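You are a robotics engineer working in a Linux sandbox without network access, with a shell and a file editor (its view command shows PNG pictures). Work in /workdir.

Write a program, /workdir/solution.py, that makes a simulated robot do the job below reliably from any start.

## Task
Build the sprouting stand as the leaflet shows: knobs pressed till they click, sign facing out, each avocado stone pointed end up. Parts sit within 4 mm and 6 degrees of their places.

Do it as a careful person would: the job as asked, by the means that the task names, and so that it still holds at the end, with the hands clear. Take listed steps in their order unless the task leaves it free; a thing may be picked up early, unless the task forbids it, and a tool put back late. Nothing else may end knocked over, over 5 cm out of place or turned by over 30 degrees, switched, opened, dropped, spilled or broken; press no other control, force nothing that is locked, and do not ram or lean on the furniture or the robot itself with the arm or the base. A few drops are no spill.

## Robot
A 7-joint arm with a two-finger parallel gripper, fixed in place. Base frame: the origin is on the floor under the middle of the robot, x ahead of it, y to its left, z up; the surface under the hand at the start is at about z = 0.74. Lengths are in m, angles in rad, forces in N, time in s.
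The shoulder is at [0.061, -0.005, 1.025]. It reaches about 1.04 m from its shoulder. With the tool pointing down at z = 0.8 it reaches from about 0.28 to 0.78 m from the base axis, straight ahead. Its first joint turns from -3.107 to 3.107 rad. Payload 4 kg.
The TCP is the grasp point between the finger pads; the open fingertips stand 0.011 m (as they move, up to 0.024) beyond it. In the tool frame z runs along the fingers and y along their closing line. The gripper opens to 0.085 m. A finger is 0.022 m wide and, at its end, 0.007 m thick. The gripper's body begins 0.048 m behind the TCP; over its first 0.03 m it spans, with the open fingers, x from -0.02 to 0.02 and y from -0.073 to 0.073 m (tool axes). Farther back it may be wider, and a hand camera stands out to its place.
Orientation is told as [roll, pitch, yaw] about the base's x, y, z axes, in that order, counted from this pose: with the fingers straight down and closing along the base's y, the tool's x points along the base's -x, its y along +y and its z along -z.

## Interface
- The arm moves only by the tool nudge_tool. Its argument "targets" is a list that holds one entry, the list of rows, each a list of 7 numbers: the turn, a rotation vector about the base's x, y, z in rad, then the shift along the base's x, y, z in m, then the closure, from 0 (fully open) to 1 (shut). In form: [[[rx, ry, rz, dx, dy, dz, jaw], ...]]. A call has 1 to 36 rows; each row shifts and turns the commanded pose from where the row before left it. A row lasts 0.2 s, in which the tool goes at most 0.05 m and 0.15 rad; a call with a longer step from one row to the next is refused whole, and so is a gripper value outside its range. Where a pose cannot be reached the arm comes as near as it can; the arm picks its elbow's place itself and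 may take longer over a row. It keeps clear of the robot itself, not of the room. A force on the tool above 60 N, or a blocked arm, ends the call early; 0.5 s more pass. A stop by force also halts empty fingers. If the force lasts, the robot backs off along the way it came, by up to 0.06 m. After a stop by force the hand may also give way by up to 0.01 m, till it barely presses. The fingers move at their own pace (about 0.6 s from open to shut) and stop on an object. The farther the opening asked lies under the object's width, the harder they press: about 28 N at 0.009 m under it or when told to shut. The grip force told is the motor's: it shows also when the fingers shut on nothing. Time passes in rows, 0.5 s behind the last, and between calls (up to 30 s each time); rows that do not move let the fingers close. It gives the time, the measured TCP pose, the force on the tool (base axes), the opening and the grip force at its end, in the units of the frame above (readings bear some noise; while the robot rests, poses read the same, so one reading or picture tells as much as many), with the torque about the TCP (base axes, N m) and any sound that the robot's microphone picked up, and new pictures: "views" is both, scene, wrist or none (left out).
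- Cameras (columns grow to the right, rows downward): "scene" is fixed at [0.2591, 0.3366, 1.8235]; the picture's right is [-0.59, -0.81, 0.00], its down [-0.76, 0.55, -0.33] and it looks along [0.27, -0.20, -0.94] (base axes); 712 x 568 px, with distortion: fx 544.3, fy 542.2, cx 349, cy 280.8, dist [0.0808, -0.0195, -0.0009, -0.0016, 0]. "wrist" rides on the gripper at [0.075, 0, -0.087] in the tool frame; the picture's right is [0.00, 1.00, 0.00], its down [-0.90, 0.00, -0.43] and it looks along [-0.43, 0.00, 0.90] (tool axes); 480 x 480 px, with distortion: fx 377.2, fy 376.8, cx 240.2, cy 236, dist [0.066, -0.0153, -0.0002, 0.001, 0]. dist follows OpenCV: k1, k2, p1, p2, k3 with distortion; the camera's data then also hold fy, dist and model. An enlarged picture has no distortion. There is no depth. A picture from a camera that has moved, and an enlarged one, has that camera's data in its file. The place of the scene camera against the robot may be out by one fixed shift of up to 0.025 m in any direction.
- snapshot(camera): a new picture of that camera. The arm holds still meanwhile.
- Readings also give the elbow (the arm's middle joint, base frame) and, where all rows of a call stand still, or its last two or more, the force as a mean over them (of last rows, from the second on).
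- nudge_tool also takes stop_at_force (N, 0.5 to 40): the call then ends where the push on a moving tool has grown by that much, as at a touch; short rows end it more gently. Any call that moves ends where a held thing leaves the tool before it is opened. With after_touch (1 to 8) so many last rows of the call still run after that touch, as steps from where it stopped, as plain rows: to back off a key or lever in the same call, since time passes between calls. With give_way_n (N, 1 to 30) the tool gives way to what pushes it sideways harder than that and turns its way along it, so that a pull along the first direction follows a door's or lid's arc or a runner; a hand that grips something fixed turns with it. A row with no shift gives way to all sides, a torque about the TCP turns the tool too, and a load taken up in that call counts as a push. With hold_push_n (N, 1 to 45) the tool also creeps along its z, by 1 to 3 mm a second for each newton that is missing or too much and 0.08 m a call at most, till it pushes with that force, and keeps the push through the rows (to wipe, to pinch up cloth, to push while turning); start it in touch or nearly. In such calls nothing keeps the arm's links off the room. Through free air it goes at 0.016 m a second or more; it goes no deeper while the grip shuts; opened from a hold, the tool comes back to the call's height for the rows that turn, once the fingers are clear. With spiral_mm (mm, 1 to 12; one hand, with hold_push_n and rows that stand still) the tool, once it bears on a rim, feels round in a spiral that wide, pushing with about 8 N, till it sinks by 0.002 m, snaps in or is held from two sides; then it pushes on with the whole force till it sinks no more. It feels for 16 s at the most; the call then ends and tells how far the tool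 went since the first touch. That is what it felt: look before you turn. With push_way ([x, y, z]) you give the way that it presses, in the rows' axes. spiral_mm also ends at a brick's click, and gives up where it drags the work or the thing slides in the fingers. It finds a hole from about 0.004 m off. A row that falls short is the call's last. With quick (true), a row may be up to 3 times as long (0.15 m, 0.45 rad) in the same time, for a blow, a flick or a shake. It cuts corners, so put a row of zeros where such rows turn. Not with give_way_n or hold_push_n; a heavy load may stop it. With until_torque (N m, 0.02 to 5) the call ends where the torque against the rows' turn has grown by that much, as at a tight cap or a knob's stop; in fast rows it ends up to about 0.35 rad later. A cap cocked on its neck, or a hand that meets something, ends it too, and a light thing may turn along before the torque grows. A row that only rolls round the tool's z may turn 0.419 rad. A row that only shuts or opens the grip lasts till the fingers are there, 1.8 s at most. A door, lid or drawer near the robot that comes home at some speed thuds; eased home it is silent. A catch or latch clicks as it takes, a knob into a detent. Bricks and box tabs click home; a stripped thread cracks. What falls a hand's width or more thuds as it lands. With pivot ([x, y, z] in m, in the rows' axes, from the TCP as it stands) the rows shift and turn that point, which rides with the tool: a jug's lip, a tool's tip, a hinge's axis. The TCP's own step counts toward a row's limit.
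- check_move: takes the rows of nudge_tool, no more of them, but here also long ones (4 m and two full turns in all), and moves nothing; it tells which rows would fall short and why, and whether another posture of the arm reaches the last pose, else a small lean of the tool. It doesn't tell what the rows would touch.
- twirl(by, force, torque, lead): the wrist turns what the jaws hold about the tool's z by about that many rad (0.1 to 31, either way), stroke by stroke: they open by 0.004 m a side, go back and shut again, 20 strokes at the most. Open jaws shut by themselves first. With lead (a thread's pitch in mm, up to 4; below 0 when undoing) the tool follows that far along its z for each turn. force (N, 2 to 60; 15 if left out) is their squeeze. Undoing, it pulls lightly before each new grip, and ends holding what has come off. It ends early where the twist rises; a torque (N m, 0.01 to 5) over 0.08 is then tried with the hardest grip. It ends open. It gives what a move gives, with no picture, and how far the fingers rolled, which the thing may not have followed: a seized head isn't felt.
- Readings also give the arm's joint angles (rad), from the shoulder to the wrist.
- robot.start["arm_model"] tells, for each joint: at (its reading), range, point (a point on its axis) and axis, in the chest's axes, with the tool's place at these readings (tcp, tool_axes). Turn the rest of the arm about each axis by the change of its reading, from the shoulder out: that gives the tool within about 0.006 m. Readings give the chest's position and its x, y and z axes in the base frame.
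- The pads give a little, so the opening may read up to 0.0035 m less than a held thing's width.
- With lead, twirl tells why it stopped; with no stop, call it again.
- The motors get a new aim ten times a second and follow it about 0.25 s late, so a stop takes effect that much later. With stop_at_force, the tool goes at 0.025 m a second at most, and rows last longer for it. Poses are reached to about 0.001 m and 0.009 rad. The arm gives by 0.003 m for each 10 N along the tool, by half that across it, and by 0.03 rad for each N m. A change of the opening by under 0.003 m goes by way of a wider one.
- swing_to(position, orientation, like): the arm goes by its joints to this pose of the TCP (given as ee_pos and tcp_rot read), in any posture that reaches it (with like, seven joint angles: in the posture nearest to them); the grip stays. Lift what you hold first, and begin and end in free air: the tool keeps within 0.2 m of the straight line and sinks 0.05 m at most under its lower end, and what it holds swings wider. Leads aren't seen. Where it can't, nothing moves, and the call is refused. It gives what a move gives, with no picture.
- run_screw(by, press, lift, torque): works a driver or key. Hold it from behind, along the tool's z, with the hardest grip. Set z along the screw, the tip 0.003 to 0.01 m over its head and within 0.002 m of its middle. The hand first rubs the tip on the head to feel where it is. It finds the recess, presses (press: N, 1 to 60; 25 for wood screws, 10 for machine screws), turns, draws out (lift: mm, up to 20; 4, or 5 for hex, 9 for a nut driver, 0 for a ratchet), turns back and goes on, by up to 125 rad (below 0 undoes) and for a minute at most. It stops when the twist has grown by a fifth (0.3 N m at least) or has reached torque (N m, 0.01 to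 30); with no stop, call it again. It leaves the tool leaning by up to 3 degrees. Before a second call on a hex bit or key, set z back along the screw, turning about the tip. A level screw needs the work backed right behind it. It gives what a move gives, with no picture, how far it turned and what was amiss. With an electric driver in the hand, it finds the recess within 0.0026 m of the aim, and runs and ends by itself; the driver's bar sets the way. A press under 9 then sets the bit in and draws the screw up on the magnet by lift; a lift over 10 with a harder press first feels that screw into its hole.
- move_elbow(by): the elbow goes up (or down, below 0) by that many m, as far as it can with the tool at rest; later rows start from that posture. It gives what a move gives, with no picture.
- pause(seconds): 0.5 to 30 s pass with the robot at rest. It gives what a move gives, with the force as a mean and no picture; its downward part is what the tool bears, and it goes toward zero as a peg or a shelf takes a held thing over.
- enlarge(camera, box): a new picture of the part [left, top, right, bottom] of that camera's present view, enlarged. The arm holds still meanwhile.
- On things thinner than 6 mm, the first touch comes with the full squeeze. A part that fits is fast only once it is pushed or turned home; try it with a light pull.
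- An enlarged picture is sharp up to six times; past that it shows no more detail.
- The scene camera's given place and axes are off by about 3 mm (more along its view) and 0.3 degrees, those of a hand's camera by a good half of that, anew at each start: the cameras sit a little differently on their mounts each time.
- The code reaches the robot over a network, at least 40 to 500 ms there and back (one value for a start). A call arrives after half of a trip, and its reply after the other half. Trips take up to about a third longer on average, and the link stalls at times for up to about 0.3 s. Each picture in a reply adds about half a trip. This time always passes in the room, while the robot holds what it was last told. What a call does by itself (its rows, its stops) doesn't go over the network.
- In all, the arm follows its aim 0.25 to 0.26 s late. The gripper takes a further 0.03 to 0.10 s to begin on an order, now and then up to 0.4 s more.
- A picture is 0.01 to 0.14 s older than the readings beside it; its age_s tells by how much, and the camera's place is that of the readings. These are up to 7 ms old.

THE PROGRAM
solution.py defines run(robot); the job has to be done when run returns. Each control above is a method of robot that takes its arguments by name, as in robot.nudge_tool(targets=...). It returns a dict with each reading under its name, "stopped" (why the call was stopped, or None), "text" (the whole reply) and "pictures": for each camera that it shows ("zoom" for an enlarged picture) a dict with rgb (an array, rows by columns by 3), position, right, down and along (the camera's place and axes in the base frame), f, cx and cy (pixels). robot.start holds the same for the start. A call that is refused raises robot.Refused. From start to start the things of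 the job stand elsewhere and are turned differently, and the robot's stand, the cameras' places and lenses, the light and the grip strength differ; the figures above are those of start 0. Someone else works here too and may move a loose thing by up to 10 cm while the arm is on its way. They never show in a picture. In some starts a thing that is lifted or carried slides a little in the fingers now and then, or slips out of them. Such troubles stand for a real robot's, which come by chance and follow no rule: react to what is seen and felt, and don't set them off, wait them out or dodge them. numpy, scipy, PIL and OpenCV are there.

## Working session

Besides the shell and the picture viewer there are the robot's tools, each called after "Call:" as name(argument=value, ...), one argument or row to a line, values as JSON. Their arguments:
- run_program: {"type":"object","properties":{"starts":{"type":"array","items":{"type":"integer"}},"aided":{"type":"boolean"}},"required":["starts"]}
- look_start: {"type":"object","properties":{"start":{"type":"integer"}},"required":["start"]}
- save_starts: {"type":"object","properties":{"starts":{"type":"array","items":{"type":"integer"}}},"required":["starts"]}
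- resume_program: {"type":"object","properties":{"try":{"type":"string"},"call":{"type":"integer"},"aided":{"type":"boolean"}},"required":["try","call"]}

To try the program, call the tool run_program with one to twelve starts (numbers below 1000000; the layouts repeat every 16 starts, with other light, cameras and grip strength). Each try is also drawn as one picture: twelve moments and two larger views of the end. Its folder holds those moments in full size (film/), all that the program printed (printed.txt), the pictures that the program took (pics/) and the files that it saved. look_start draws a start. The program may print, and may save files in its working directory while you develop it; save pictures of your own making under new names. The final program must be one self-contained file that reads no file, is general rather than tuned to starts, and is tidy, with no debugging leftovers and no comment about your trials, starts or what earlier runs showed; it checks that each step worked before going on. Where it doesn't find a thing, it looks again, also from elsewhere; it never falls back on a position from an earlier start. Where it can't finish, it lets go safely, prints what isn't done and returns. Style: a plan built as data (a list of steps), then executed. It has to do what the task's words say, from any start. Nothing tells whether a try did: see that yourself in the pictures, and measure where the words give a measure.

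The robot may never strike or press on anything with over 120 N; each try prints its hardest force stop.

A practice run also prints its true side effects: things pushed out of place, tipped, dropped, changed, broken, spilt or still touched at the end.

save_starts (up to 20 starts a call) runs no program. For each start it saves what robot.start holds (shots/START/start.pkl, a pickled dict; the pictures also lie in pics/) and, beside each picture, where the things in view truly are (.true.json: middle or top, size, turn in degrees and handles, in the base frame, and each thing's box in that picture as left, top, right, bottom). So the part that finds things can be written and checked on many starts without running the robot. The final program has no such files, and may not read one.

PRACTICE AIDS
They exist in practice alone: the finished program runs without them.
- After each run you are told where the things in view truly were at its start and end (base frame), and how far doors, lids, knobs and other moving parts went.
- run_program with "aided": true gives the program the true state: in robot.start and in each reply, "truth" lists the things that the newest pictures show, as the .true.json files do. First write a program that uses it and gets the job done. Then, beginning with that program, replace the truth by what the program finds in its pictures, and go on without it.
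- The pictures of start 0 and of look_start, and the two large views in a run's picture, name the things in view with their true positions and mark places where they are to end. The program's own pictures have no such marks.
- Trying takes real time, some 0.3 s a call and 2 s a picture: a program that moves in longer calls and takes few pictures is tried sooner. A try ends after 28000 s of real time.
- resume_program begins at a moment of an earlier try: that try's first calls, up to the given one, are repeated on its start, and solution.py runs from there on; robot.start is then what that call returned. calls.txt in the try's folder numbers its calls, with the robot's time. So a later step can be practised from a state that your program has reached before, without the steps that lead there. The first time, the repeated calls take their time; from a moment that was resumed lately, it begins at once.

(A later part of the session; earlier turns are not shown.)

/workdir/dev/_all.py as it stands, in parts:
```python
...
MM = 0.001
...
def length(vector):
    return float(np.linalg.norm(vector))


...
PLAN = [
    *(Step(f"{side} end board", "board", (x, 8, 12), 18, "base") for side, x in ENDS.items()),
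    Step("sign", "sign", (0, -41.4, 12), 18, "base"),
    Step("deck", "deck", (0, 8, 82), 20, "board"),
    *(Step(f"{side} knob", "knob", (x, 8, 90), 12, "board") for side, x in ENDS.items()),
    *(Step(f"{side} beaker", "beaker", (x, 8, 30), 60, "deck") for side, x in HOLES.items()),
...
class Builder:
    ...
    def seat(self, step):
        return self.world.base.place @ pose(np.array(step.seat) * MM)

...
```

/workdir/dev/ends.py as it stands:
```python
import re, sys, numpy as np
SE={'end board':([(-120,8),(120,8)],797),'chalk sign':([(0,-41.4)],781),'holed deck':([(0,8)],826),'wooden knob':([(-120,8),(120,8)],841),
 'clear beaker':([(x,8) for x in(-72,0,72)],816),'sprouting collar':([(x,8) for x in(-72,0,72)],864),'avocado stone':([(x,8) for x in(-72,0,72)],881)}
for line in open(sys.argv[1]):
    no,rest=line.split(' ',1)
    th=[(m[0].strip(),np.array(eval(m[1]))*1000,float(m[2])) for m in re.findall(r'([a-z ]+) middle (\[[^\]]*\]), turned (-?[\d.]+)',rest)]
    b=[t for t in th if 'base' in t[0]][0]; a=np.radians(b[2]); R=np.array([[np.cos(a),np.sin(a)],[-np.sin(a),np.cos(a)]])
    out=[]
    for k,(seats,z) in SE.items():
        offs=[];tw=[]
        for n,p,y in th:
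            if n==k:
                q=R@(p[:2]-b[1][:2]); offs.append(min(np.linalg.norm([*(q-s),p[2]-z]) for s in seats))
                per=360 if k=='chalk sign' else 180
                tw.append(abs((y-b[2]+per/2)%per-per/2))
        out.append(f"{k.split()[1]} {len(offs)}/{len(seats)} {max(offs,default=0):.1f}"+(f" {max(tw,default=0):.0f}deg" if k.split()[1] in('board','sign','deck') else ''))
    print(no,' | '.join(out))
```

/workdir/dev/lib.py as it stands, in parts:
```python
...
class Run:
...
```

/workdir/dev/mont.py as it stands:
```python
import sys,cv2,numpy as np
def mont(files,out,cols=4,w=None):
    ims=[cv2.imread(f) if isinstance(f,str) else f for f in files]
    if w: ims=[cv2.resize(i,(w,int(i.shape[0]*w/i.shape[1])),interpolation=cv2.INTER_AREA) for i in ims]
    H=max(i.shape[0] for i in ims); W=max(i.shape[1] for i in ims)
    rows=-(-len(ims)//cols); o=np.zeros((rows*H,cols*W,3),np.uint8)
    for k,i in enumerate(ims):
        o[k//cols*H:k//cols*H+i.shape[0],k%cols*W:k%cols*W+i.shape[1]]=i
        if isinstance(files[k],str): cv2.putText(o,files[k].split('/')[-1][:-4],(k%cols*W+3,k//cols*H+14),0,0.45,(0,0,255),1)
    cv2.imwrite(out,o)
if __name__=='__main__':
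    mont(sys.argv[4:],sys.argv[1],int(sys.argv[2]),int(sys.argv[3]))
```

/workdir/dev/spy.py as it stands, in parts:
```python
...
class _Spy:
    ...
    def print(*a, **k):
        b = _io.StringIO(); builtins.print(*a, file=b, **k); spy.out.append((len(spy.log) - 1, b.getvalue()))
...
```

View /workdir/dev/end044.png

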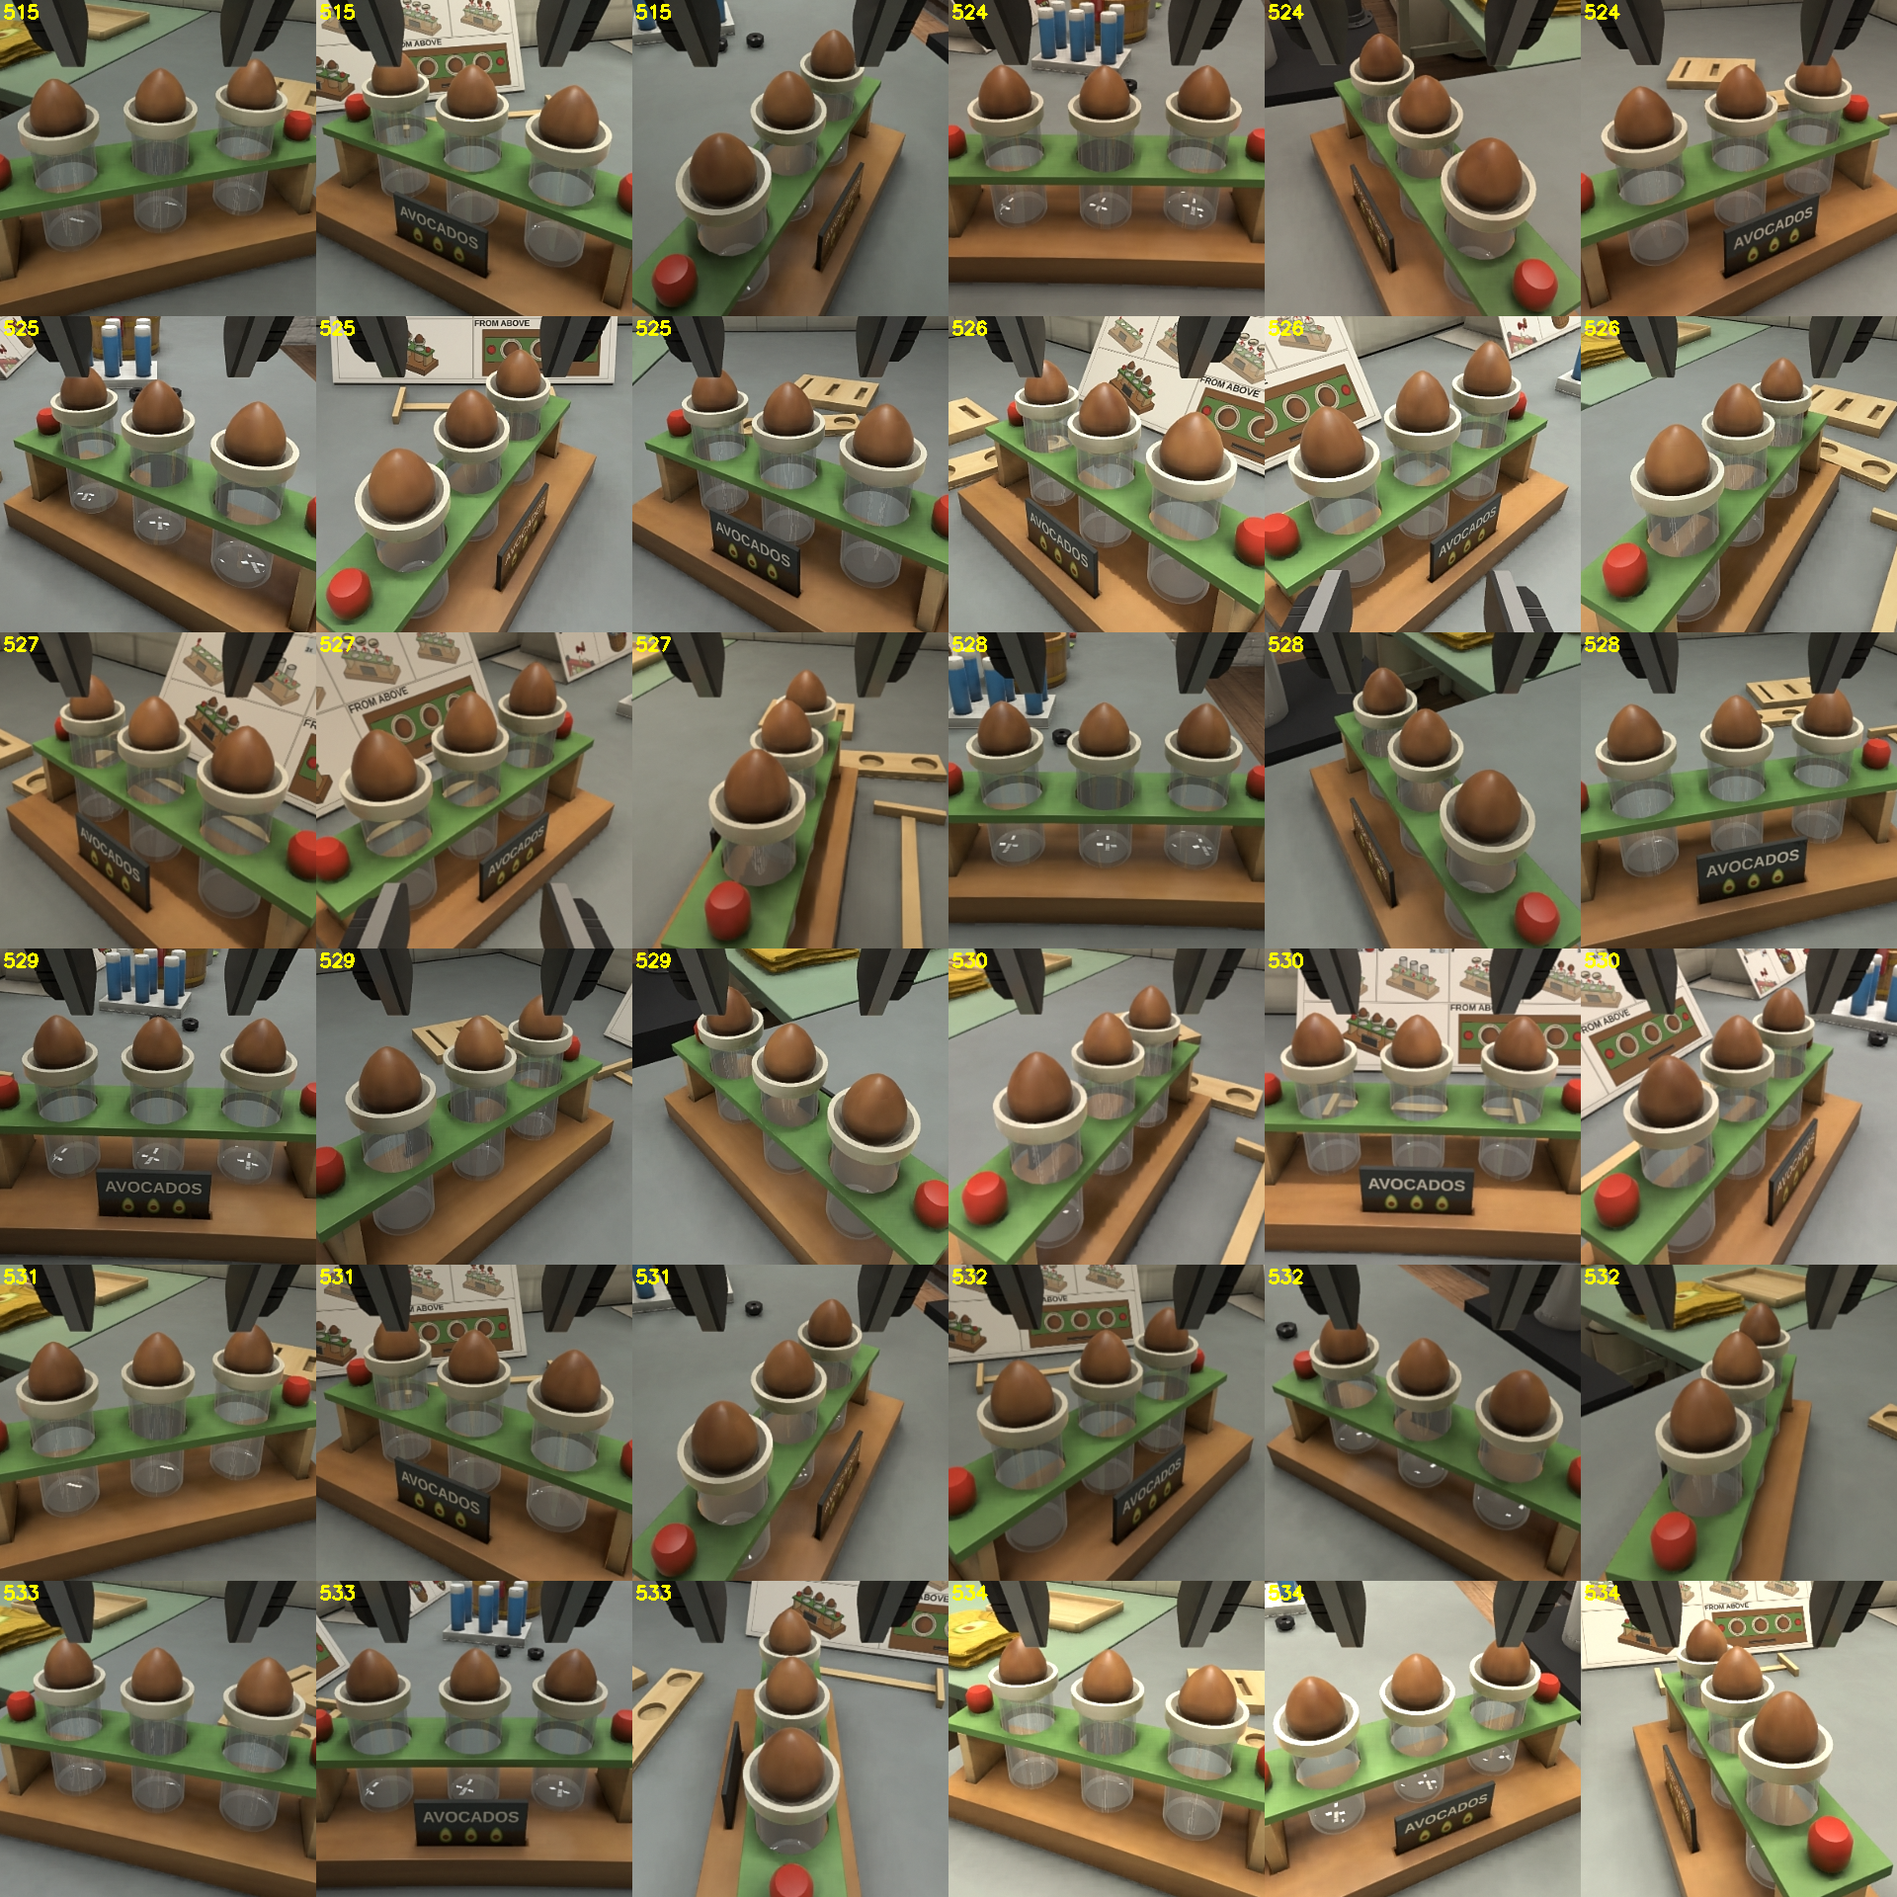

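```bash
cd /workdir; python dev/ends.py dev/ends033.txt; sed -n 1,200p src/c_shapes.py | grep -n -i -E "beaker|collar|deck|stone|board" | head -40; cat dev/lib.py | head -80; ls runs | cut -d_ -f1 | uniq -c | tail -22
```

```text
147 board 2/2 1.7 1deg | sign 1/1 0.4 1deg | deck 1/1 0.9 1deg | knob 2/2 1.0 | beaker 3/3 1.7 | collar 3/3 1.7 | stone 3/3 1.7
148 board 2/2 0.9 0deg | sign 1/1 0.7 0deg | deck 1/1 1.0 0deg | knob 2/2 0.9 | beaker 3/3 1.6 | collar 3/3 2.9 | stone 3/3 2.9
149 board 0/2 0.0 0deg | sign 1/1 0.3 0deg | deck 1/1 0.3 1deg | knob 2/2 0.3 | beaker 3/3 1.6 | collar 3/3 1.6 | stone 3/3 1.6
150 board 2/2 0.9 0deg | sign 1/1 1.0 0deg | deck 1/1 1.3 0deg | knob 2/2 0.9 | beaker 3/3 0.8 | collar 3/3 1.4 | stone 3/3 1.4
151 board 2/2 0.2 0deg | sign 1/1 1.6 0deg | deck 1/1 0.1 0deg | knob 2/2 0.2 | beaker 3/3 1.3 | collar 3/3 1.9 | stone 3/3 1.9
152 board 2/2 0.2 0deg | sign 1/1 0.5 0deg | deck 1/1 1.3 0deg | knob 2/2 0.2 | beaker 3/3 2.4 | collar 3/3 3.3 | stone 3/3 3.3
153 board 1/2 1.5 0deg | sign 1/1 0.2 0deg | deck 1/1 0.1 0deg | knob 2/2 1.5 | beaker 3/3 1.1 | collar 3/3 1.6 | stone 3/3 1.6
154 board 2/2 2.0 0deg | sign 1/1 1.4 0deg | deck 1/1 1.0 1deg | knob 2/2 2.0 | beaker 3/3 1.4 | collar 3/3 2.0 | stone 3/3 2.0
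155 board 2/2 1.1 0deg | sign 1/1 0.6 0deg | deck 1/1 0.4 0deg | knob 2/2 1.1 | beaker 3/3 1.3 | collar 3/3 2.7 | stone 3/3 2.7
156 board 2/2 1.4 0deg | sign 1/1 1.0 0deg | deck 1/1 0.2 1deg | knob 2/2 1.7 | beaker 3/3 2.7 | collar 3/3 1.7 | stone 3/3 1.7
157 board 2/2 0.4 0deg | sign 1/1 0.6 0deg | deck 1/1 0.8 0deg | knob 2/2 0.4 | beaker 3/3 1.4 | collar 3/3 1.0 | stone 3/3 1.0
158 board 2/2 1.0 0deg | sign 1/1 0.4 0deg | deck 1/1 0.0 0deg | knob 2/2 1.0 | beaker 3/3 1.4 | collar 3/3 1.0 | stone 3/3 1.0
122:    "board": Shape([Block((0, 0), (9.8, 55.8), (0, 70)), Lathe([(3.9, 70), (3.9, 87.3), (2.6, 90)], creases=[0, 2])]),
124:    "deck": Shape([Block((0, 0), (272, 58), (0, 8))],
129:    "beaker": Shape([Lathe([(20.5, 0), (21.8, 3), (21.8, 92)], creases=[1, 2]),
131:    "beaker's foot": Shape([Lathe([(20.5, 0), (21.8, 3)]), Lathe([(19.55, 5.6), (19.55, 5.8)], creases=[1])], clear=True),
132:    "collar": Shape([Lathe([(18.8, 0), (18.8, 8.2)]), Lathe([(26.4, 8.2), (27, 20)])],
134:    "stone": Shape([Lathe([(5, 0), (8.6, 1.2), (12.9, 4), (16.2, 8), (18.3, 13), (19, 18), (18.5, 23), (16.9, 28),
import glob,pickle,sys,os,time
_src=''.join(open(f).read() for f in sorted(glob.glob('/workdir/src/*.py')))
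open('/workdir/dev/_all.py','w').write(_src) if not os.path.exists('/workdir/dev/_all.py') or open('/workdir/dev/_all.py').read()!=_src else None
sys.path.insert(0,'/workdir/dev')
from _all import *
import _all
from mont import mont
np.set_printoptions(precision=2,suppress=True,linewidth=170)
class Run:
    def __init__(s,pat):
        s.d=sorted(glob.glob('/workdir/runs/'+pat))[-1]; L=pickle.load(open(s.d+'/log.pkl','rb'))
        s.log,s.notes,s.out=L['log'],L['notes'],L['out']; s.camera=Camera(); s.cache={}
        s.files=dict(zip([n for n,e in enumerate(s.log) if n and e['pictures']],[f for f in sorted(glob.glob(s.d+'/pics/*.png'),key=lambda f:int(f.split('/')[-1].split('_')[0])) if '/000_' not in f]))
    def state(s,n):
        while 'ee_pos' not in s.log[n]: n-=1
        e=s.log[n]; return pose(e['ee_pos'],Rotation.from_euler('xyz',e['tcp_rot']).as_matrix()@FINGERS_DOWN),e['grip_width']
    def picture(s,n):
        k,p=list(s.log[n]['pictures'].items())[-1]
        return dict(p,rgb=cv2.imread(s.files[n])[...,::-1].copy())
    def view(s,n):
        if n not in s.cache: s.cache[n]=View(s.camera,s.picture(n),*s.state(n)); s.cache[n].n=n
        return s.cache[n]
    def tagged(s,tag): return [n for t,n in s.notes if t==tag]
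    def truth(s,ns,kind):
        res=[]
        for n in np.atleast_1d(ns):
            for t in s.log[n].get('truth') or []:
                if t['name'].endswith(kind) and all(length(np.array(t['centre'])-r['centre'])>.01 for r in res): res.append(t)
        return res
def tpose(t): return pose([*t['centre'][:2],t['centre'][2]-t['size'][2]/2],about_z(t['yaw']*DEG))
def draw(view,items,box=None,scale=3,mask=False,gain=1):
    """items: (kind,pose)"""
    im=np.clip(view.rgb[...,::-1]*gain,0,255).astype(np.uint8).copy()
    if mask: im[~view.free]=im[~view.free]//2+np.array([80,0,80],np.uint8)
    P=[]
    for k,T in items:
        sh=SHAPES[k] if isinstance(k,str) else k
        p,_=sh.edges(apply(inverse(T),view.eye[:3,3]),view.pixel_size(T[:3,3])*4); P.append(view.project(apply(T,p)))
    if box is None:
        u=P[0]; c=(u.min(0)+u.max(0))/2; h=max(np.ptp(u,axis=0).max()/2*1.25,25); box=(c[0]-h,c[1]-h,c[0]+h,c[1]+h); scale=scale*80/h
    M=np.array([[scale,0,-box[0]*scale],[0,scale,-box[1]*scale]],float)
    o=cv2.warpAffine(im,M,(int(round((box[2]-box[0])*scale)),int(round((box[3]-box[1])*scale))),flags=cv2.INTER_CUBIC)
    for u in P:
        for x,y in u@M[:,:2].T+M[:,2]:
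            if abs(x)<1e4 and abs(y)<1e4: cv2.circle(o,(int(x*8),int(y*8)),8,(255,0,255),-1,cv2.LINE_AA,3)
    cv2.putText(o,str(getattr(view,'n','')),(3,14),0,.5,(0,255,255),1)
    return o
RUNS=['010_start%d'%n for n in range(16,28)]
def calibrated(pat):
    r=Run(pat); ns=r.tagged('survey')+r.tagged('cal'); r.camera.balance([r.view(n) for n in r.tagged('survey')])
    r.base=calibrate(r.camera,Part('base',tpose(r.truth(ns,'base')[0])),[r.view(n) for n in ns]); return r
def true_world(r,clutter=True):
    ns=r.tagged('survey'); V=[r.view(n) for n in ns]; w=World(); w.table=r.base.place[2,3]; w.area=table_area(V,w.table)
    w.parts=[r.base]+[Part(k,tpose(t)) for k in SHAPES if k not in('base','rack') for t in r.truth([0]+ns,k)]
    b=min(w.of('board'),key=lambda p:p.middle[0]); T=b.place@pose([-.0017,0,-.005]); w.parts.append(Part('rack',T))
    d=w.of('deck')[0]; d.place=search('deck',V,w,[],0,w.around(d.middle,.02))[0][1].place
    if clutter: w.map_clutter(V+[r.view(n) for n in r.tagged('cal')])
    return w
def show_map(w,s=2):
    c=cv2.applyColorMap((np.sqrt(w.clutter/.3).clip(0,1)*255).astype(np.uint8),cv2.COLORMAP_JET); c[w.clutter==0]=40; c[w.heights(w.parts)>0]=255
    return cv2.resize(c[::-1,::-1],None,fx=s,fy=s,interpolation=0)
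class FakeRobot:
    def __init__(s,start): s.start=start
def restore(r,n,name=None):
    """Builder with the state of the last note at or before call n"""
    note=[x for x in r.notes if x[1]<=n and (name is None or x[0]==name)][-1]; st=note[2]
    b=Builder(FakeRobot(r.log[0])); w=b.world; w.table,w.area=st['table'],st['area']
    w.parts=[Part(k,p.copy(),None if i is None else PLAN[i]) for k,p,i in st['parts']]
    r.camera.mount,r.camera.grey=st['mount'].copy(),st['grey']; b.eyes.camera=r.camera
    b.pilot.load=st['load'] and Part(st['load'][0],st['load'][1].copy())
    b.arm.tool,b.arm.opening=r.state(note[1]); b.arm.aim=b.arm.tool.copy()
    return b
def shots(r,a=0,b=1e9): return [n for n in r.files if a<=n<=b]
def nearest_truth(r,n,part):
    for m in range(n,max(n-3,-1),-1):
        c=[t for t in r.log[m].get('truth') or [] if t['name'].endswith(part.kind)]
        if c: return min(c,key=lambda t:length(part.middle-t['centre']))
      4 018
      4 019
      1 020
      4 021
      4 022
      4 023
      6 024
     12 025
     12 026
     12 027
     12 028
     12 029
     12 030
     12 031
     12 032
     12 033
     12 034
      1 035
      8 041
     12 042
      1 043
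     12 044
```

```bash
cd /workdir; sed -n 115,140p src/c_shapes.py; ls runs/*/log.pkl | cut -d/ -f2 | cut -d_ -f1 | uniq -c | tr '\n' ' '; cd dev; export OMP_NUM_THREADS=1; python - <<'E'
from lib import *
r=Run('043_start515'); print(r.log[-5].keys()); 
for e in r.log[::-1]:
    if e.get('truth'): print(e['truth'][:6]); break
print(sorted({x[0] for x in r.notes}))
E
cat /workdir/src/b_arm.py | grep -n "def trim" -A16
```

```text
        seen = ~self.hides(points, eye) & (self.distance(points) < 0.1 * MM)
        return points[seen], tangents[seen]


SHAPES = {
    "base": Shape([Block((0, 0), (284, 112), (0, 30))],
                  [Block((x, 8), (14, 60), (12, 30)) for x in (-120, 120)] + [Block((0, -41.4), (85, 8), (12, 30))]),
    "board": Shape([Block((0, 0), (9.8, 55.8), (0, 70)), Lathe([(3.9, 70), (3.9, 87.3), (2.6, 90)], creases=[0, 2])]),
    "sign": Shape([Block((0, 0), (80, 4), (0, 58))]),
    "deck": Shape([Block((0, 0), (272, 58), (0, 8))],
                  [Lathe([(4.8, 0), (4.8, 8)], (x, 0)) for x in (-120, 120)]
                  + [Lathe([(23.1, 0), (23.1, 8)], (x, 0)) for x in (-72, 0, 72)]),
    "knob": Shape([Lathe([(8.9, 0), (10.85, 3), (10.85, 15), (8, 20.4)], creases=[0, 3])],
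                  [Lathe([(5.8, 0), (4.5, 3)], creases=[0])]),
    "beaker": Shape([Lathe([(20.5, 0), (21.8, 3), (21.8, 92)], creases=[1, 2]),
                     Lathe([(19.55, 91.9), (19.55, 92)], creases=[1])], clear=True),
    "beaker's foot": Shape([Lathe([(20.5, 0), (21.8, 3)]), Lathe([(19.55, 5.6), (19.55, 5.8)], creases=[1])], clear=True),
    "collar": Shape([Lathe([(18.8, 0), (18.8, 8.2)]), Lathe([(26.4, 8.2), (27, 20)])],
                    [Lathe([(12.45, 0), (12.45, 8)], creases=[0]), Lathe([(12.45, 8), (23.4, 20)])]),
    "stone": Shape([Lathe([(5, 0), (8.6, 1.2), (12.9, 4), (16.2, 8), (18.3, 13), (19, 18), (18.5, 23), (16.9, 28),
                           (14.5, 33), (11.1, 38), (7, 42), (3.3, 44.8), (0.8, 46)], creases=[])]),
    "rack": Shape([Block((0, 0), (143, 110), (0, 17))],
                  [Block((x, 0), (14, 60), (5, 17)) for x in (1.7, 51.7)] + [Block((-50.1, 0), (8, 85), (5, 17))]),
}


      1 003       1 004       1 006       1 007       1 008       4 009      12 010       1 011       1 012       1 013       3 014       9 015       4 017       4 018       4 019       1 020       4 021       4 022       4 023       6 024       8 025      12 026      12 027      12 028      12 029      12 030      12 031      12 032      12 034       8 041       1 043 dict_keys(['stopped', 'clock', 'ee_pos', 'tcp_rot', 'wrist_force', 'mean force', 'ft_torque', 'grip_width', 'grasp_force', 'joint angles', 'elbow', "joints allow a turn about the tool's z of", 'chest position', 'chest axes', 'truth', 'call', 'kw', 'cpu', 'pictures', 'text'])
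[{'name': 'slotted oak base', 'centre': [0.49, 0.186, 0.755], 'size': [0.284, 0.112, 0.03], 'yaw': -135.0, 'tilt': 0, 'foot_top_z': [0.74, 0.77]}, {'name': 'end board', 'centre': [0.579, 0.266, 0.797], 'size': [0.01, 0.056, 0.09], 'yaw': 45.0, 'tilt': 0, 'foot_top_z': [0.752, 0.842]}, {'name': 'end board', 'centre': [0.411, 0.094, 0.797], 'size': [0.01, 0.056, 0.09], 'yaw': -134.0, 'tilt': 0, 'foot_top_z': [0.752, 0.842]}, {'name': 'chalk sign', 'centre': [0.461, 0.214, 0.781], 'size': [0.08, 0.004, 0.058], 'yaw': -134.0, 'tilt': 0, 'foot_top_z': [0.752, 0.81]}, {'name': 'holed deck', 'centre': [0.495, 0.18, 0.826], 'size': [0.272, 0.058, 0.008], 'yaw': 45.0, 'tilt': 0, 'foot_top_z': [0.822, 0.83]}, {'name': 'clear beaker', 'centre': [0.495, 0.18, 0.816], 'size': [0.044, 0.044, 0.092], 'yaw': -116.0, 'tilt': 0, 'foot_top_z': [0.77, 0.862]}]
['aim_at', 'examine', 'find_all', 'free_hand', 'insert', 'inspect', 'look_over_stand', 'measure_load', 'pick_up', 'read_sign', 'relocate', 'review', 'survey', 'work_on']
116:    def trim(self, goal, tolerance=0.5 * MM):
117-        """Works off the landing error that the readings show."""
118-        for _ in range(4):
119-            miss, twist = goal[:3, 3] - self.tool[:3, 3], turn_of(goal[:3, :3] @ self.tool[:3, :3].T)
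120-            if length(miss * [1, 1, 0.5]) < tolerance and length(twist) < 0.007:
121-                break
122-            self.send([[*(twist * (length(twist) > 0.007)).tolist(), *(0.8 * miss).tolist(), self.jaw]]
123-                      + self.rest_rows(2))
124-        self.aim = goal.copy()
125-
126-    def set_opening(self, opening, rest=1):
127-        self.jaw = float(np.clip(1 - opening / FULL_OPENING, 0, 1))
128-        return self.send(self.rest_rows(1 + rest))
129-
130-    def swing(self, goal):
131-        """Goes to the goal by the joints, into the elbow-up posture; returns whether the arm found a way."""
132-        angles = Rotation.from_matrix(goal[:3, :3] @ FINGERS_DOWN).as_euler("xyz")
```

```bash
cd /workdir/dev; export OMP_NUM_THREADS=1 OPENBLAS_NUM_THREADS=1; cat trace.py | head -50
cat > s1.py <<'E'
from lib import *
rows=[]
for d in sorted(glob.glob('/workdir/runs/0[234]*/log.pkl')):
    L=pickle.load(open(d,'rb')); log,notes=L['log'],L['notes']
    tr=[e['truth'] for e in log if e.get('truth')]
    lo=[x for x in notes if x[0]=='look_over_stand']
    print(d.split('/')[-2],len(tr),len(lo),end=' | ')
E
timeout 400 python s1.py
```

```text
# ---- dev tracing
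import time as _t, copy as _copy
NOTES=[]
np.set_printoptions(precision=1,suppress=True,linewidth=170)
def _short(x):
    if isinstance(x,Part): return f"{x.kind}({x.middle[0]*1e3:.1f},{x.middle[1]*1e3:.1f},{x.middle[2]*1e3:.1f} y{heading(x.place)/DEG:.1f} t{angle_between(x.axis,UP)/DEG:.1f})"
    if isinstance(x,Step): return x.name
    if isinstance(x,Move): return f"Move({x.cost:.1f} {_short(x.part)} w{x.grip.width} lean{np.arctan2(x.hold[2,0],-x.hold[2,2])/DEG:.0f}{f'r{x.grip.roll}x{x.grip.x}' if x.grip.roll or x.grip.x else ''})" if x.part else 'None'
    if isinstance(x,View): return f"v{x.n}"
    if isinstance(x,(list,tuple)): return '['+' '.join(_short(y) for y in x[:3])+('..' if len(x)>3 else '')+']'
    if isinstance(x,np.ndarray): return str(x[:3,3]*1e3) if x.shape==(4,4) else '#'
    if isinstance(x,float): return f'{x:.2f}'
    return str(x)[:20]
def _wrap(owner,name,after=False,state=False):
    f=getattr(owner,name) if not isinstance(owner,dict) else owner[name]
    def g(*a,**k):
        args=a if isinstance(owner,dict) else a[1:]
        txt=' '.join(_short(x) for x in args); t0=_t.process_time()
        if state: NOTES.append((name,len(SPY.log)-1,_state(a[0]),txt))
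        if not after: print(name,txt)
        r=f(*a,**k)
        if after: print(' ',name,txt,'->',_short(r),' '.join(_short(x) for x in args[:1] if isinstance(x,Part) and _short(x) not in txt),f'{_t.process_time()-t0:.1f}s')
        return r
    if isinstance(owner,dict): owner[name]=g
    else: setattr(owner,name,g)
def _state(o):
    w=o.world; e=getattr(o,'eyes',o); ld=e.pilot.load
    return dict(parts=[(p.kind,p.place.copy(),PLAN.index(p.step) if p.step else None) for p in w.parts],mount=e.camera.mount.copy(),grey=e.camera.grey,table=w.table,area=w.area,load=ld and (ld.kind,ld.place.copy()))
_snap=Eyes.snap
def _snap2(s):
    v=_snap(s); v.n=len(SPY.log)-1; return v
Eyes.snap=_snap2
for _n in ('work_on','pick_up','insert','set_down','press','look_over_stand','free_hand'): _wrap(Builder,_n,state=True)
for _n in ('inspect','aim_at'): _wrap(Builder,_n,True,True)
for _n in ('survey','examine','review','find_all'): _wrap(Eyes,_n,state=True)
for _n in ('relocate','read_sign'): _wrap(Eyes,_n,True,True)
_ml=Eyes.measure_load
def _ml2(s,v):
    if s.pilot.load is None: return []
    NOTES.append(('measure_load',len(SPY.log)-1,_state(s),''))
    b=Part(s.pilot.load.kind,v.tool@s.pilot.load.place); _depth[0]+=1; r=_ml(s,v); _depth[0]-=1
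    print('  load',_short(r[0]),'shift',v.tool[:3,:3].T@(r[0].middle-b.middle)*1e3,'turn',v.tool[:3,:3].T@turn_of(r[0].place@inverse(b.place))/DEG,'support %.2f'%_b(r[0],[v])); return r
Eyes.measure_load=_ml2
_b=support; _depth=[0]
def support(p,v,o=(),unseen=0.0,riders=()):
    r=_b(p,v,o,unseen,riders)
    if not _depth[0]: print('   support',_short(p),_short(float(r)))
    return r
_s=search
020_start56 68 0 | 021_start57 3 0 | 021_start58 629 0 | 021_start59 485 0 | 021_start60 403 1 | 022_start57 565 1 | 022_start58 427 1 | 022_start59 646 1 | 022_start61 407 1 | 023_start62 415 1 | 023_start63 523 1 | 023_start64 393 1 | 023_start65 505 1 | 024_start66 413 1 | 024_start67 398 1 | 024_start68 399 1 | 024_start69 450 1 | 024_start70 393 1 | 024_start71 429 1 | 025_start72 512 1 | 025_start74 485 1 | 025_start76 412 1 | 025_start78 407 1 | 025_start79 552 1 | 025_start80 438 1 | 025_start82 515 1 | 025_start83 418 1 | 026_start73 379 1 | 026_start75 389 1 | 026_start77 460 1 | 026_start81 418 1 | 026_start84 414 1 | 026_start85 417 1 | 026_start86 421 1 | 026_start87 936 0 | 026_start88 484 1 | 026_start89 425 1 | 026_start90 390 1 | 026_start91 376 1 | 027_start100 380 1 | 027_start101 520 1 | 027_start102 435 1 | 027_start87 442 1 | 027_start92 443 1 | 027_start93 412 1 | 027_start94 492 1 | 027_start95 436 1 | 027_start96 419 1 | 027_start97 425 1 | 027_start98 404 1 | 027_start99 476 1 | 028_start103 418 1 | 028_start104 493 1 | 028_start105 416 1 | 028_start106 409 1 | 028_start107 458 1 | 028_start108 383 1 | 028_start109 452 1 | 028_start110 431 1 | 028_start111 547 1 | 028_start112 398 1 | 028_start113 394 1 | 028_start114 438 1 | 029_start115 423 1 | 029_start116 434 1 | 029_start117 401 1 | 029_start118 376 1 | 029_start119 478 1 | 029_start120 404 1 | 029_start121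 404 1 | 029_start122 420 1 | 029_start123 586 1 | 029_start124 396 1 | 029_start125 463 1 | 029_start126 423 1 | 030_start105 417 1 | 030_start112 403 1 | 030_start123 429 1 | 030_start127 387 0 | 030_start128 412 1 | 030_start129 397 1 | 030_start130 483 1 | 030_start131 384 1 | 030_start132 543 1 | 030_start133 388 1 | 030_start134 481 1 | 030_start135 451 1 | 031_start127 516 1 | 031_start136 417 1 | 031_start137 428 1 | 031_start138 414 1 | 031_start139 416 1 | 031_start140 400 1 | 031_start141 514 0 | 031_start142 551 2 | 031_start143 511 1 | 031_start144 397 1 | 031_start145 463 1 | 031_start146 456 1 | 032_start16 528 0 | 032_start17 348 0 | 032_start18 362 0 | 032_start19 369 0 | 032_start20 640 0 | 032_start21 556 0 | 032_start22 379 0 | 032_start23 295 0 | 032_start24 420 0 | 032_start25 576 0 | 032_start26 411 0 | 032_start27 299 0 | 034_start200 290 0 | 034_start201 249 0 | 034_start202 353 0 | 034_start203 249 0 | 034_start204 339 0 | 034_start205 239 0 | 034_start206 746 0 | 034_start207 573 0 | 034_start208 446 0 | 034_start209 315 0 | 034_start210 278 0 | 034_start211 228 0 | 041_start206 240 0 | 041_start207 376 0 | 041_start402 303 0 | 041_start407 242 0 | 041_start408 304 0 | 041_start410 263 0 | 041_start414 399 0 | 041_start415 908 0 | 043_start515 488 1 | 
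```

```bash
cd /workdir/dev; export OMP_NUM_THREADS=1 OPENBLAS_NUM_THREADS=1
cat > s2.py <<'E'
from lib import *
rows=[]
for d in sorted(glob.glob('/workdir/runs/0[234]*/log.pkl')):
    if d.split('/')[-2][:3]<'025': continue
    L=pickle.load(open(d,'rb')); log,notes=L['log'],L['notes']
    lo=[x for x in notes if x[0]=='look_over_stand']
    if not lo: continue
    n=lo[-1][1]; T=[t for e in log[n:] for t in (e.get('truth') or [])]
    def true(kind,xy):
        c=[t for t in T if t['name'].endswith(kind) and length(np.array(t['centre'][:2])-xy)<.02]
        return np.array(c[-1]['centre'][:2]) if c else np.full(2,np.nan)
    st=lo[-1][2]; parts={(PLAN[i].name if i is not None else k):p for k,p,i in st['parts']}
    B=parts['base']; R=B[:2,:2]; tb=true('base',B[:2,3])
    row=dict(run=d.split('/')[-2],base=R.T@(B[:2,3]-tb)*1e3,R=R)
    for s in PLAN:
        if s.name in parts:
            nominal=tb+R@np.array(s.seat[:2])*MM; est_nom=B[:2,3]+R@np.array(s.seat[:2])*MM
            t=true(s.kind,nominal)
            row[s.name]=np.array([R.T@(t-nominal),R.T@(parts[s.name][:2,3]-est_nom)])*1e3
    rows.append(row)
pickle.dump(rows,open('s2.pkl','wb'))
print(len(rows),'base est - true: sd',np.nanstd([r['base'] for r in rows],axis=0),'mean',np.nanmean([r['base'] for r in rows],axis=0), 'world mean',np.nanmean([r['R']@r['base'] for r in rows],axis=0))
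for s in PLAN:
    A=np.array([r[s.name] for r in rows if s.name in r]); W=np.array([r['R']@r[s.name][0] for r in rows if s.name in r]); ok=~np.isnan(A).any(axis=(1,2)); A=A[ok]; W=W[ok]
    n=np.linalg.norm(A[:,0],axis=1)
    print(f'{s.name:16}',len(A),'true mean',A[:,0].mean(0),'sd',A[:,0].std(0),'world mean',W.mean(0),'| est mean',A[:,1].mean(0),'sd',A[:,1].std(0),'corr',[round(np.corrcoef(A[:,0,i],A[:,1,i])[0,1],2) for i in (0,1)],'top',np.sort(n)[-4:])
E
timeout 400 python s2.py
```

```text
78 base est - true: sd [0.94 0.54] mean [0.21 0.07] world mean [-0.35 -0.29]
left end board   78 true mean [-0.03  0.07] sd [0.42 0.71] world mean [-0.06 -0.08] | est mean [-0.23 -0.09] sd [0.91 0.63] corr [np.float64(0.15), np.float64(0.24)] top [1.47 1.56 1.79 3.1 ]
right end board  78 true mean [ 0.08 -0.02] sd [0.46 0.62] world mean [-0.21 -0.13] | est mean [0.04 0.04] sd [0.98 0.59] corr [np.float64(0.22), np.float64(0.01)] top [1.4  1.62 1.82 2.17]
sign             78 true mean [0.09 0.47] sd [0.64 0.59] world mean [ 0.17 -0.03] | est mean [-0.1   0.38] sd [0.68 0.53] corr [np.float64(0.31), np.float64(0.26)] top [1.47 1.47 1.76 2.07]
deck             78 true mean [0.07 0.05] sd [0.66 0.74] world mean [-0.23 -0.04] | est mean [-0.13  0.03] sd [0.74 0.54] corr [np.float64(0.18), np.float64(0.5)] top [1.75 1.81 1.81 2.12]
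left knob        78 true mean [-0.02  0.08] sd [0.45 0.7 ] world mean [-0.05 -0.08] | est mean [-0.17  0.07] sd [0.74 0.58] corr [np.float64(-0.07), np.float64(-0.02)] top [1.56 1.67 1.79 3.1 ]
right knob       78 true mean [ 0.1  -0.02] sd [0.46 0.62] world mean [-0.21 -0.12] | est mean [ 0.04 -0.04] sd [0.81 0.5 ] corr [np.float64(-0.17), np.float64(0.05)] top [1.4  1.74 1.82 2.17]
middle beaker    78 true mean [0.03 0.06] sd [0.84 1.04] world mean [-0.21  0.01] | est mean [-0.36 -0.03] sd [1.16 0.86] corr [np.float64(0.38), np.float64(0.72)] top [2.25 2.27 2.37 2.42]
left beaker      78 true mean [ 0.1  -0.01] sd [0.92 1.15] world mean [-0.34 -0.21] | est mean [-0.23 -0.06] sd [1.03 0.85] corr [np.float64(0.17), np.float64(0.76)] top [2.49 2.83 3.01 3.15]
right beaker     78 true mean [-0.1  -0.01] sd [0.92 0.89] world mean [-0.37  0.1 ] | est mean [-0.32 -0.22] sd [1.09 0.85] corr [np.float64(0.36), np.float64(0.6)] top [2.38 2.41 2.76 3.05]
middle collar    78 true mean [-0.14  0.03] sd [1.01 1.15] world mean [0.05 0.25] | est mean [-0.35 -0.02] sd [1.32 0.91] corr [np.float64(0.63), np.float64(0.83)] top [2.34 2.66 2.73 3.32]
left collar      78 true mean [-0.15  0.23] sd [1.01 1.32] world mean [0.02 0.13] | est mean [-0.29  0.04] sd [1.13 1.06] corr [np.float64(0.58), np.float64(0.84)] top [3.07 3.26 3.4  3.99]
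right collar     78 true mean [-0.16  0.05] sd [1.02 1.08] world mean [-0.14  0.23] | est mean [-0.36 -0.14] sd [1.27 0.96] corr [np.float64(0.72), np.float64(0.8)] top [2.83 2.93 3.47 3.77]
middle stone     78 true mean [-0.17  0.01] sd [1.03 1.11] world mean [0.02 0.28] | est mean [-0.3   0.03] sd [1.42 1.12] corr [np.float64(0.65), np.float64(0.76)] top [2.34 2.36 2.66 3.32]
left stone       78 true mean [-0.09  0.21] sd [1.   1.29] world mean [0.03 0.03] | est mean [-0.37  0.11] sd [1.19 1.19] corr [np.float64(0.62), np.float64(0.78)] top [3.05 3.07 3.26 3.4 ]
right stone      78 true mean [-0.13  0.04] sd [1.01 1.07] world mean [-0.16  0.23] | est mean [-0.5 -0.1] sd [1.43 1.08] corr [np.float64(0.69), np.float64(0.79)] top [2.83 2.93 3.47 3.77]
```

```bash
cd /workdir/runs/044_start524; awk '$2>130 && $2<330' calls.txt | grep -n -E "snapshot|enlarge" | tr '\n' ';'; echo; ls pics | grep png | tr '\n' ' ' | cut -c1-1500; echo; cat pics/030_wrist.json
```

```text
4:65 138.0 s snapshot;11:72 148.3 s snapshot;16:77 157.4 s snapshot;30:91 179.9 s snapshot;38:99 191.3 s snapshot;43:104 200.4 s snapshot;57:118 224.9 s snapshot;63:124 232.2 s snapshot;69:130 239.8 s snapshot;78:139 251.1 s snapshot;85:146 259.9 s snapshot;94:155 270.9 s snapshot;106:167 292.6 s snapshot;118:179 314.3 s snapshot;120:181 316.5 s snapshot;122:183 318.7 s snapshot;124:185 320.9 s snapshot;127:188 324.5 s snapshot;129:190 327.5 s snapshot;131:192 329.8 s snapshot;
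000_scene.png 000_wrist.png 004_wrist.png 006_wrist.png 009_wrist.png 011_wrist.png 015_wrist.png 017_wrist.png 020_wrist.png 022_wrist.png 024_wrist.png 027_wrist.png 029_wrist.png 033_wrist.png 035_wrist.png 039_wrist.png 044_wrist.png 051_wrist.png 055_wrist.png 058_wrist.png 063_wrist.png 066_wrist.png 070_wrist.png 082_wrist.png 090_wrist.png 096_wrist.png 113_wrist.png 122_wrist.png 128_wrist.png 144_wrist.png 150_wrist.png 157_wrist.png 167_wrist.png 174_wrist.png 184_wrist.png 198_wrist.png 211_wrist.png 213_wrist.png 215_wrist.png 217_wrist.png 221_wrist.png 223_wrist.png 225_wrist.png 227_wrist.png 229_wrist.png 231_wrist.png 233_wrist.png 238_wrist.png 249_wrist.png 259_wrist.png 262_wrist.png 265_wrist.png 277_wrist.png 282_wrist.png 286_wrist.png 291_wrist.png 295_wrist.png 305_wrist.png 312_wrist.png 314_wrist.png 322_wrist.png 332_wrist.png 336_wrist.png 347_wrist.png 354_wrist.png 358_wrist.png 367_wrist.png 376_wrist.png 380_wrist.png 389_wrist.png 397_wrist.png 400_wrist.png 403_wrist.png 407_wrist.png 409_wrist.png 418_wrist.png 427_wrist.png 430_wrist.png 441_wrist.png 451_wrist.png 455_wrist.png 465_wrist.png 475_wrist.png 478_wrist.png 486_wrist.png 494_wrist.png 495_zoom.png 499_wrist.png 500_zoom.png 504_wrist.png 517_wrist.png 528_wrist.png 529_zoom.png 531_wrist.png 532_zoom.png 535_wrist.png 547_wrist.png 555_wrist.png 556_zoom.png 558_wrist.png 559_zoom.png 561_wrist.png 564_wrist.png 566_wrist.png 
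cat: pics/030_wrist.json: No such file or directory
```

View /workdir/runs/044_start524/film.png

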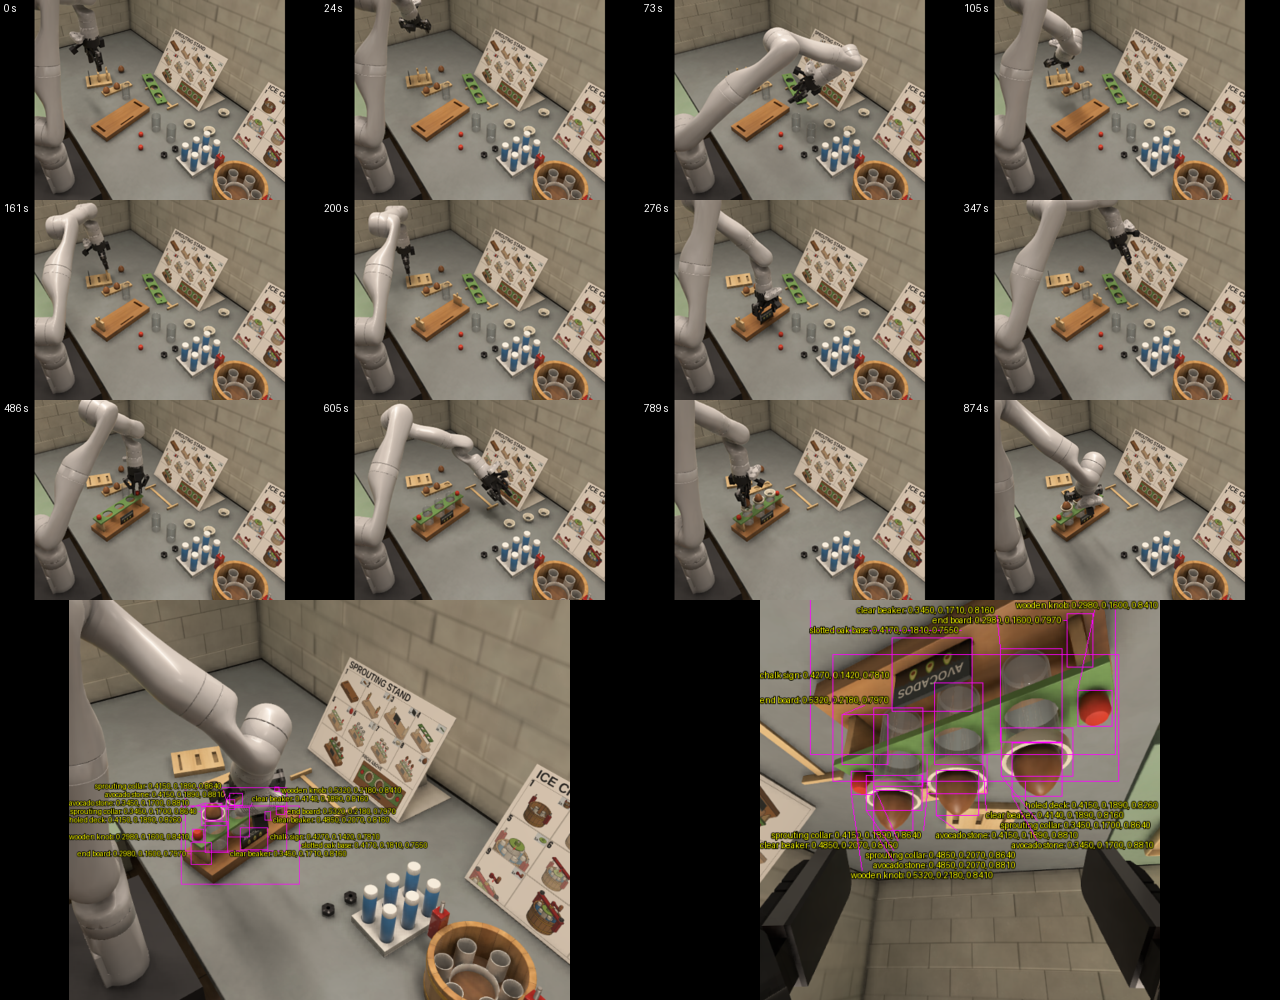

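```bash
cd /workdir/runs/044_start524/pics; rm -f /tmp/m.png; python - <<'E'
import cv2,numpy as np,json
ns=[128,144,150,157,167,174,184,198,249,259,262,265]
ims=[]
for n in ns:
    im=cv2.imread(f'{n:03d}_wrist.png'); j=json.load(open(f'{n:03d}_wrist.json')); print(n,j['position'],j['along'])
    cv2.putText(im,str(n),(3,18),0,.6,(0,255,255),2); ims.append(im)
cv2.imwrite('/tmp/m.png',np.vstack([np.hstack(ims[i:i+4]) for i in (0,4,8)]))
E
```

```text
128 [0.3464, 0.5943, 0.9337] [0.4077, -0.1375, -0.9027]
144 [0.4439, 0.0687, 0.9251] [-0.0996, 0.4196, -0.9022]
150 [0.4433, 0.0687, 0.9273] [-0.0955, 0.4088, -0.9076]
157 [0.4433, 0.0694, 0.9248] [-0.0979, 0.4096, -0.907]
167 [0.4422, 0.068, 0.9246] [-0.0863, 0.4098, -0.9081]
174 [0.441, 0.0685, 0.9191] [-0.0841, 0.4119, -0.9073]
184 [0.4453, 0.068, 0.918] [-0.0966, 0.4044, -0.9095]
198 [0.3466, 0.5978, 0.9089] [0.3948, -0.1451, -0.9072]
249 [0.4085, 0.2153, 0.9259] [0.1058, -0.4165, -0.9029]
259 [0.4767, -0.0553, 0.9203] [-0.2315, 0.8662, -0.4427]
262 [0.5955, 0.1826, 0.9536] [-0.778, -0.2091, -0.5924]
265 [0.7099, 0.3703, 0.9095] [-0.1052, -0.3647, -0.9251]
```

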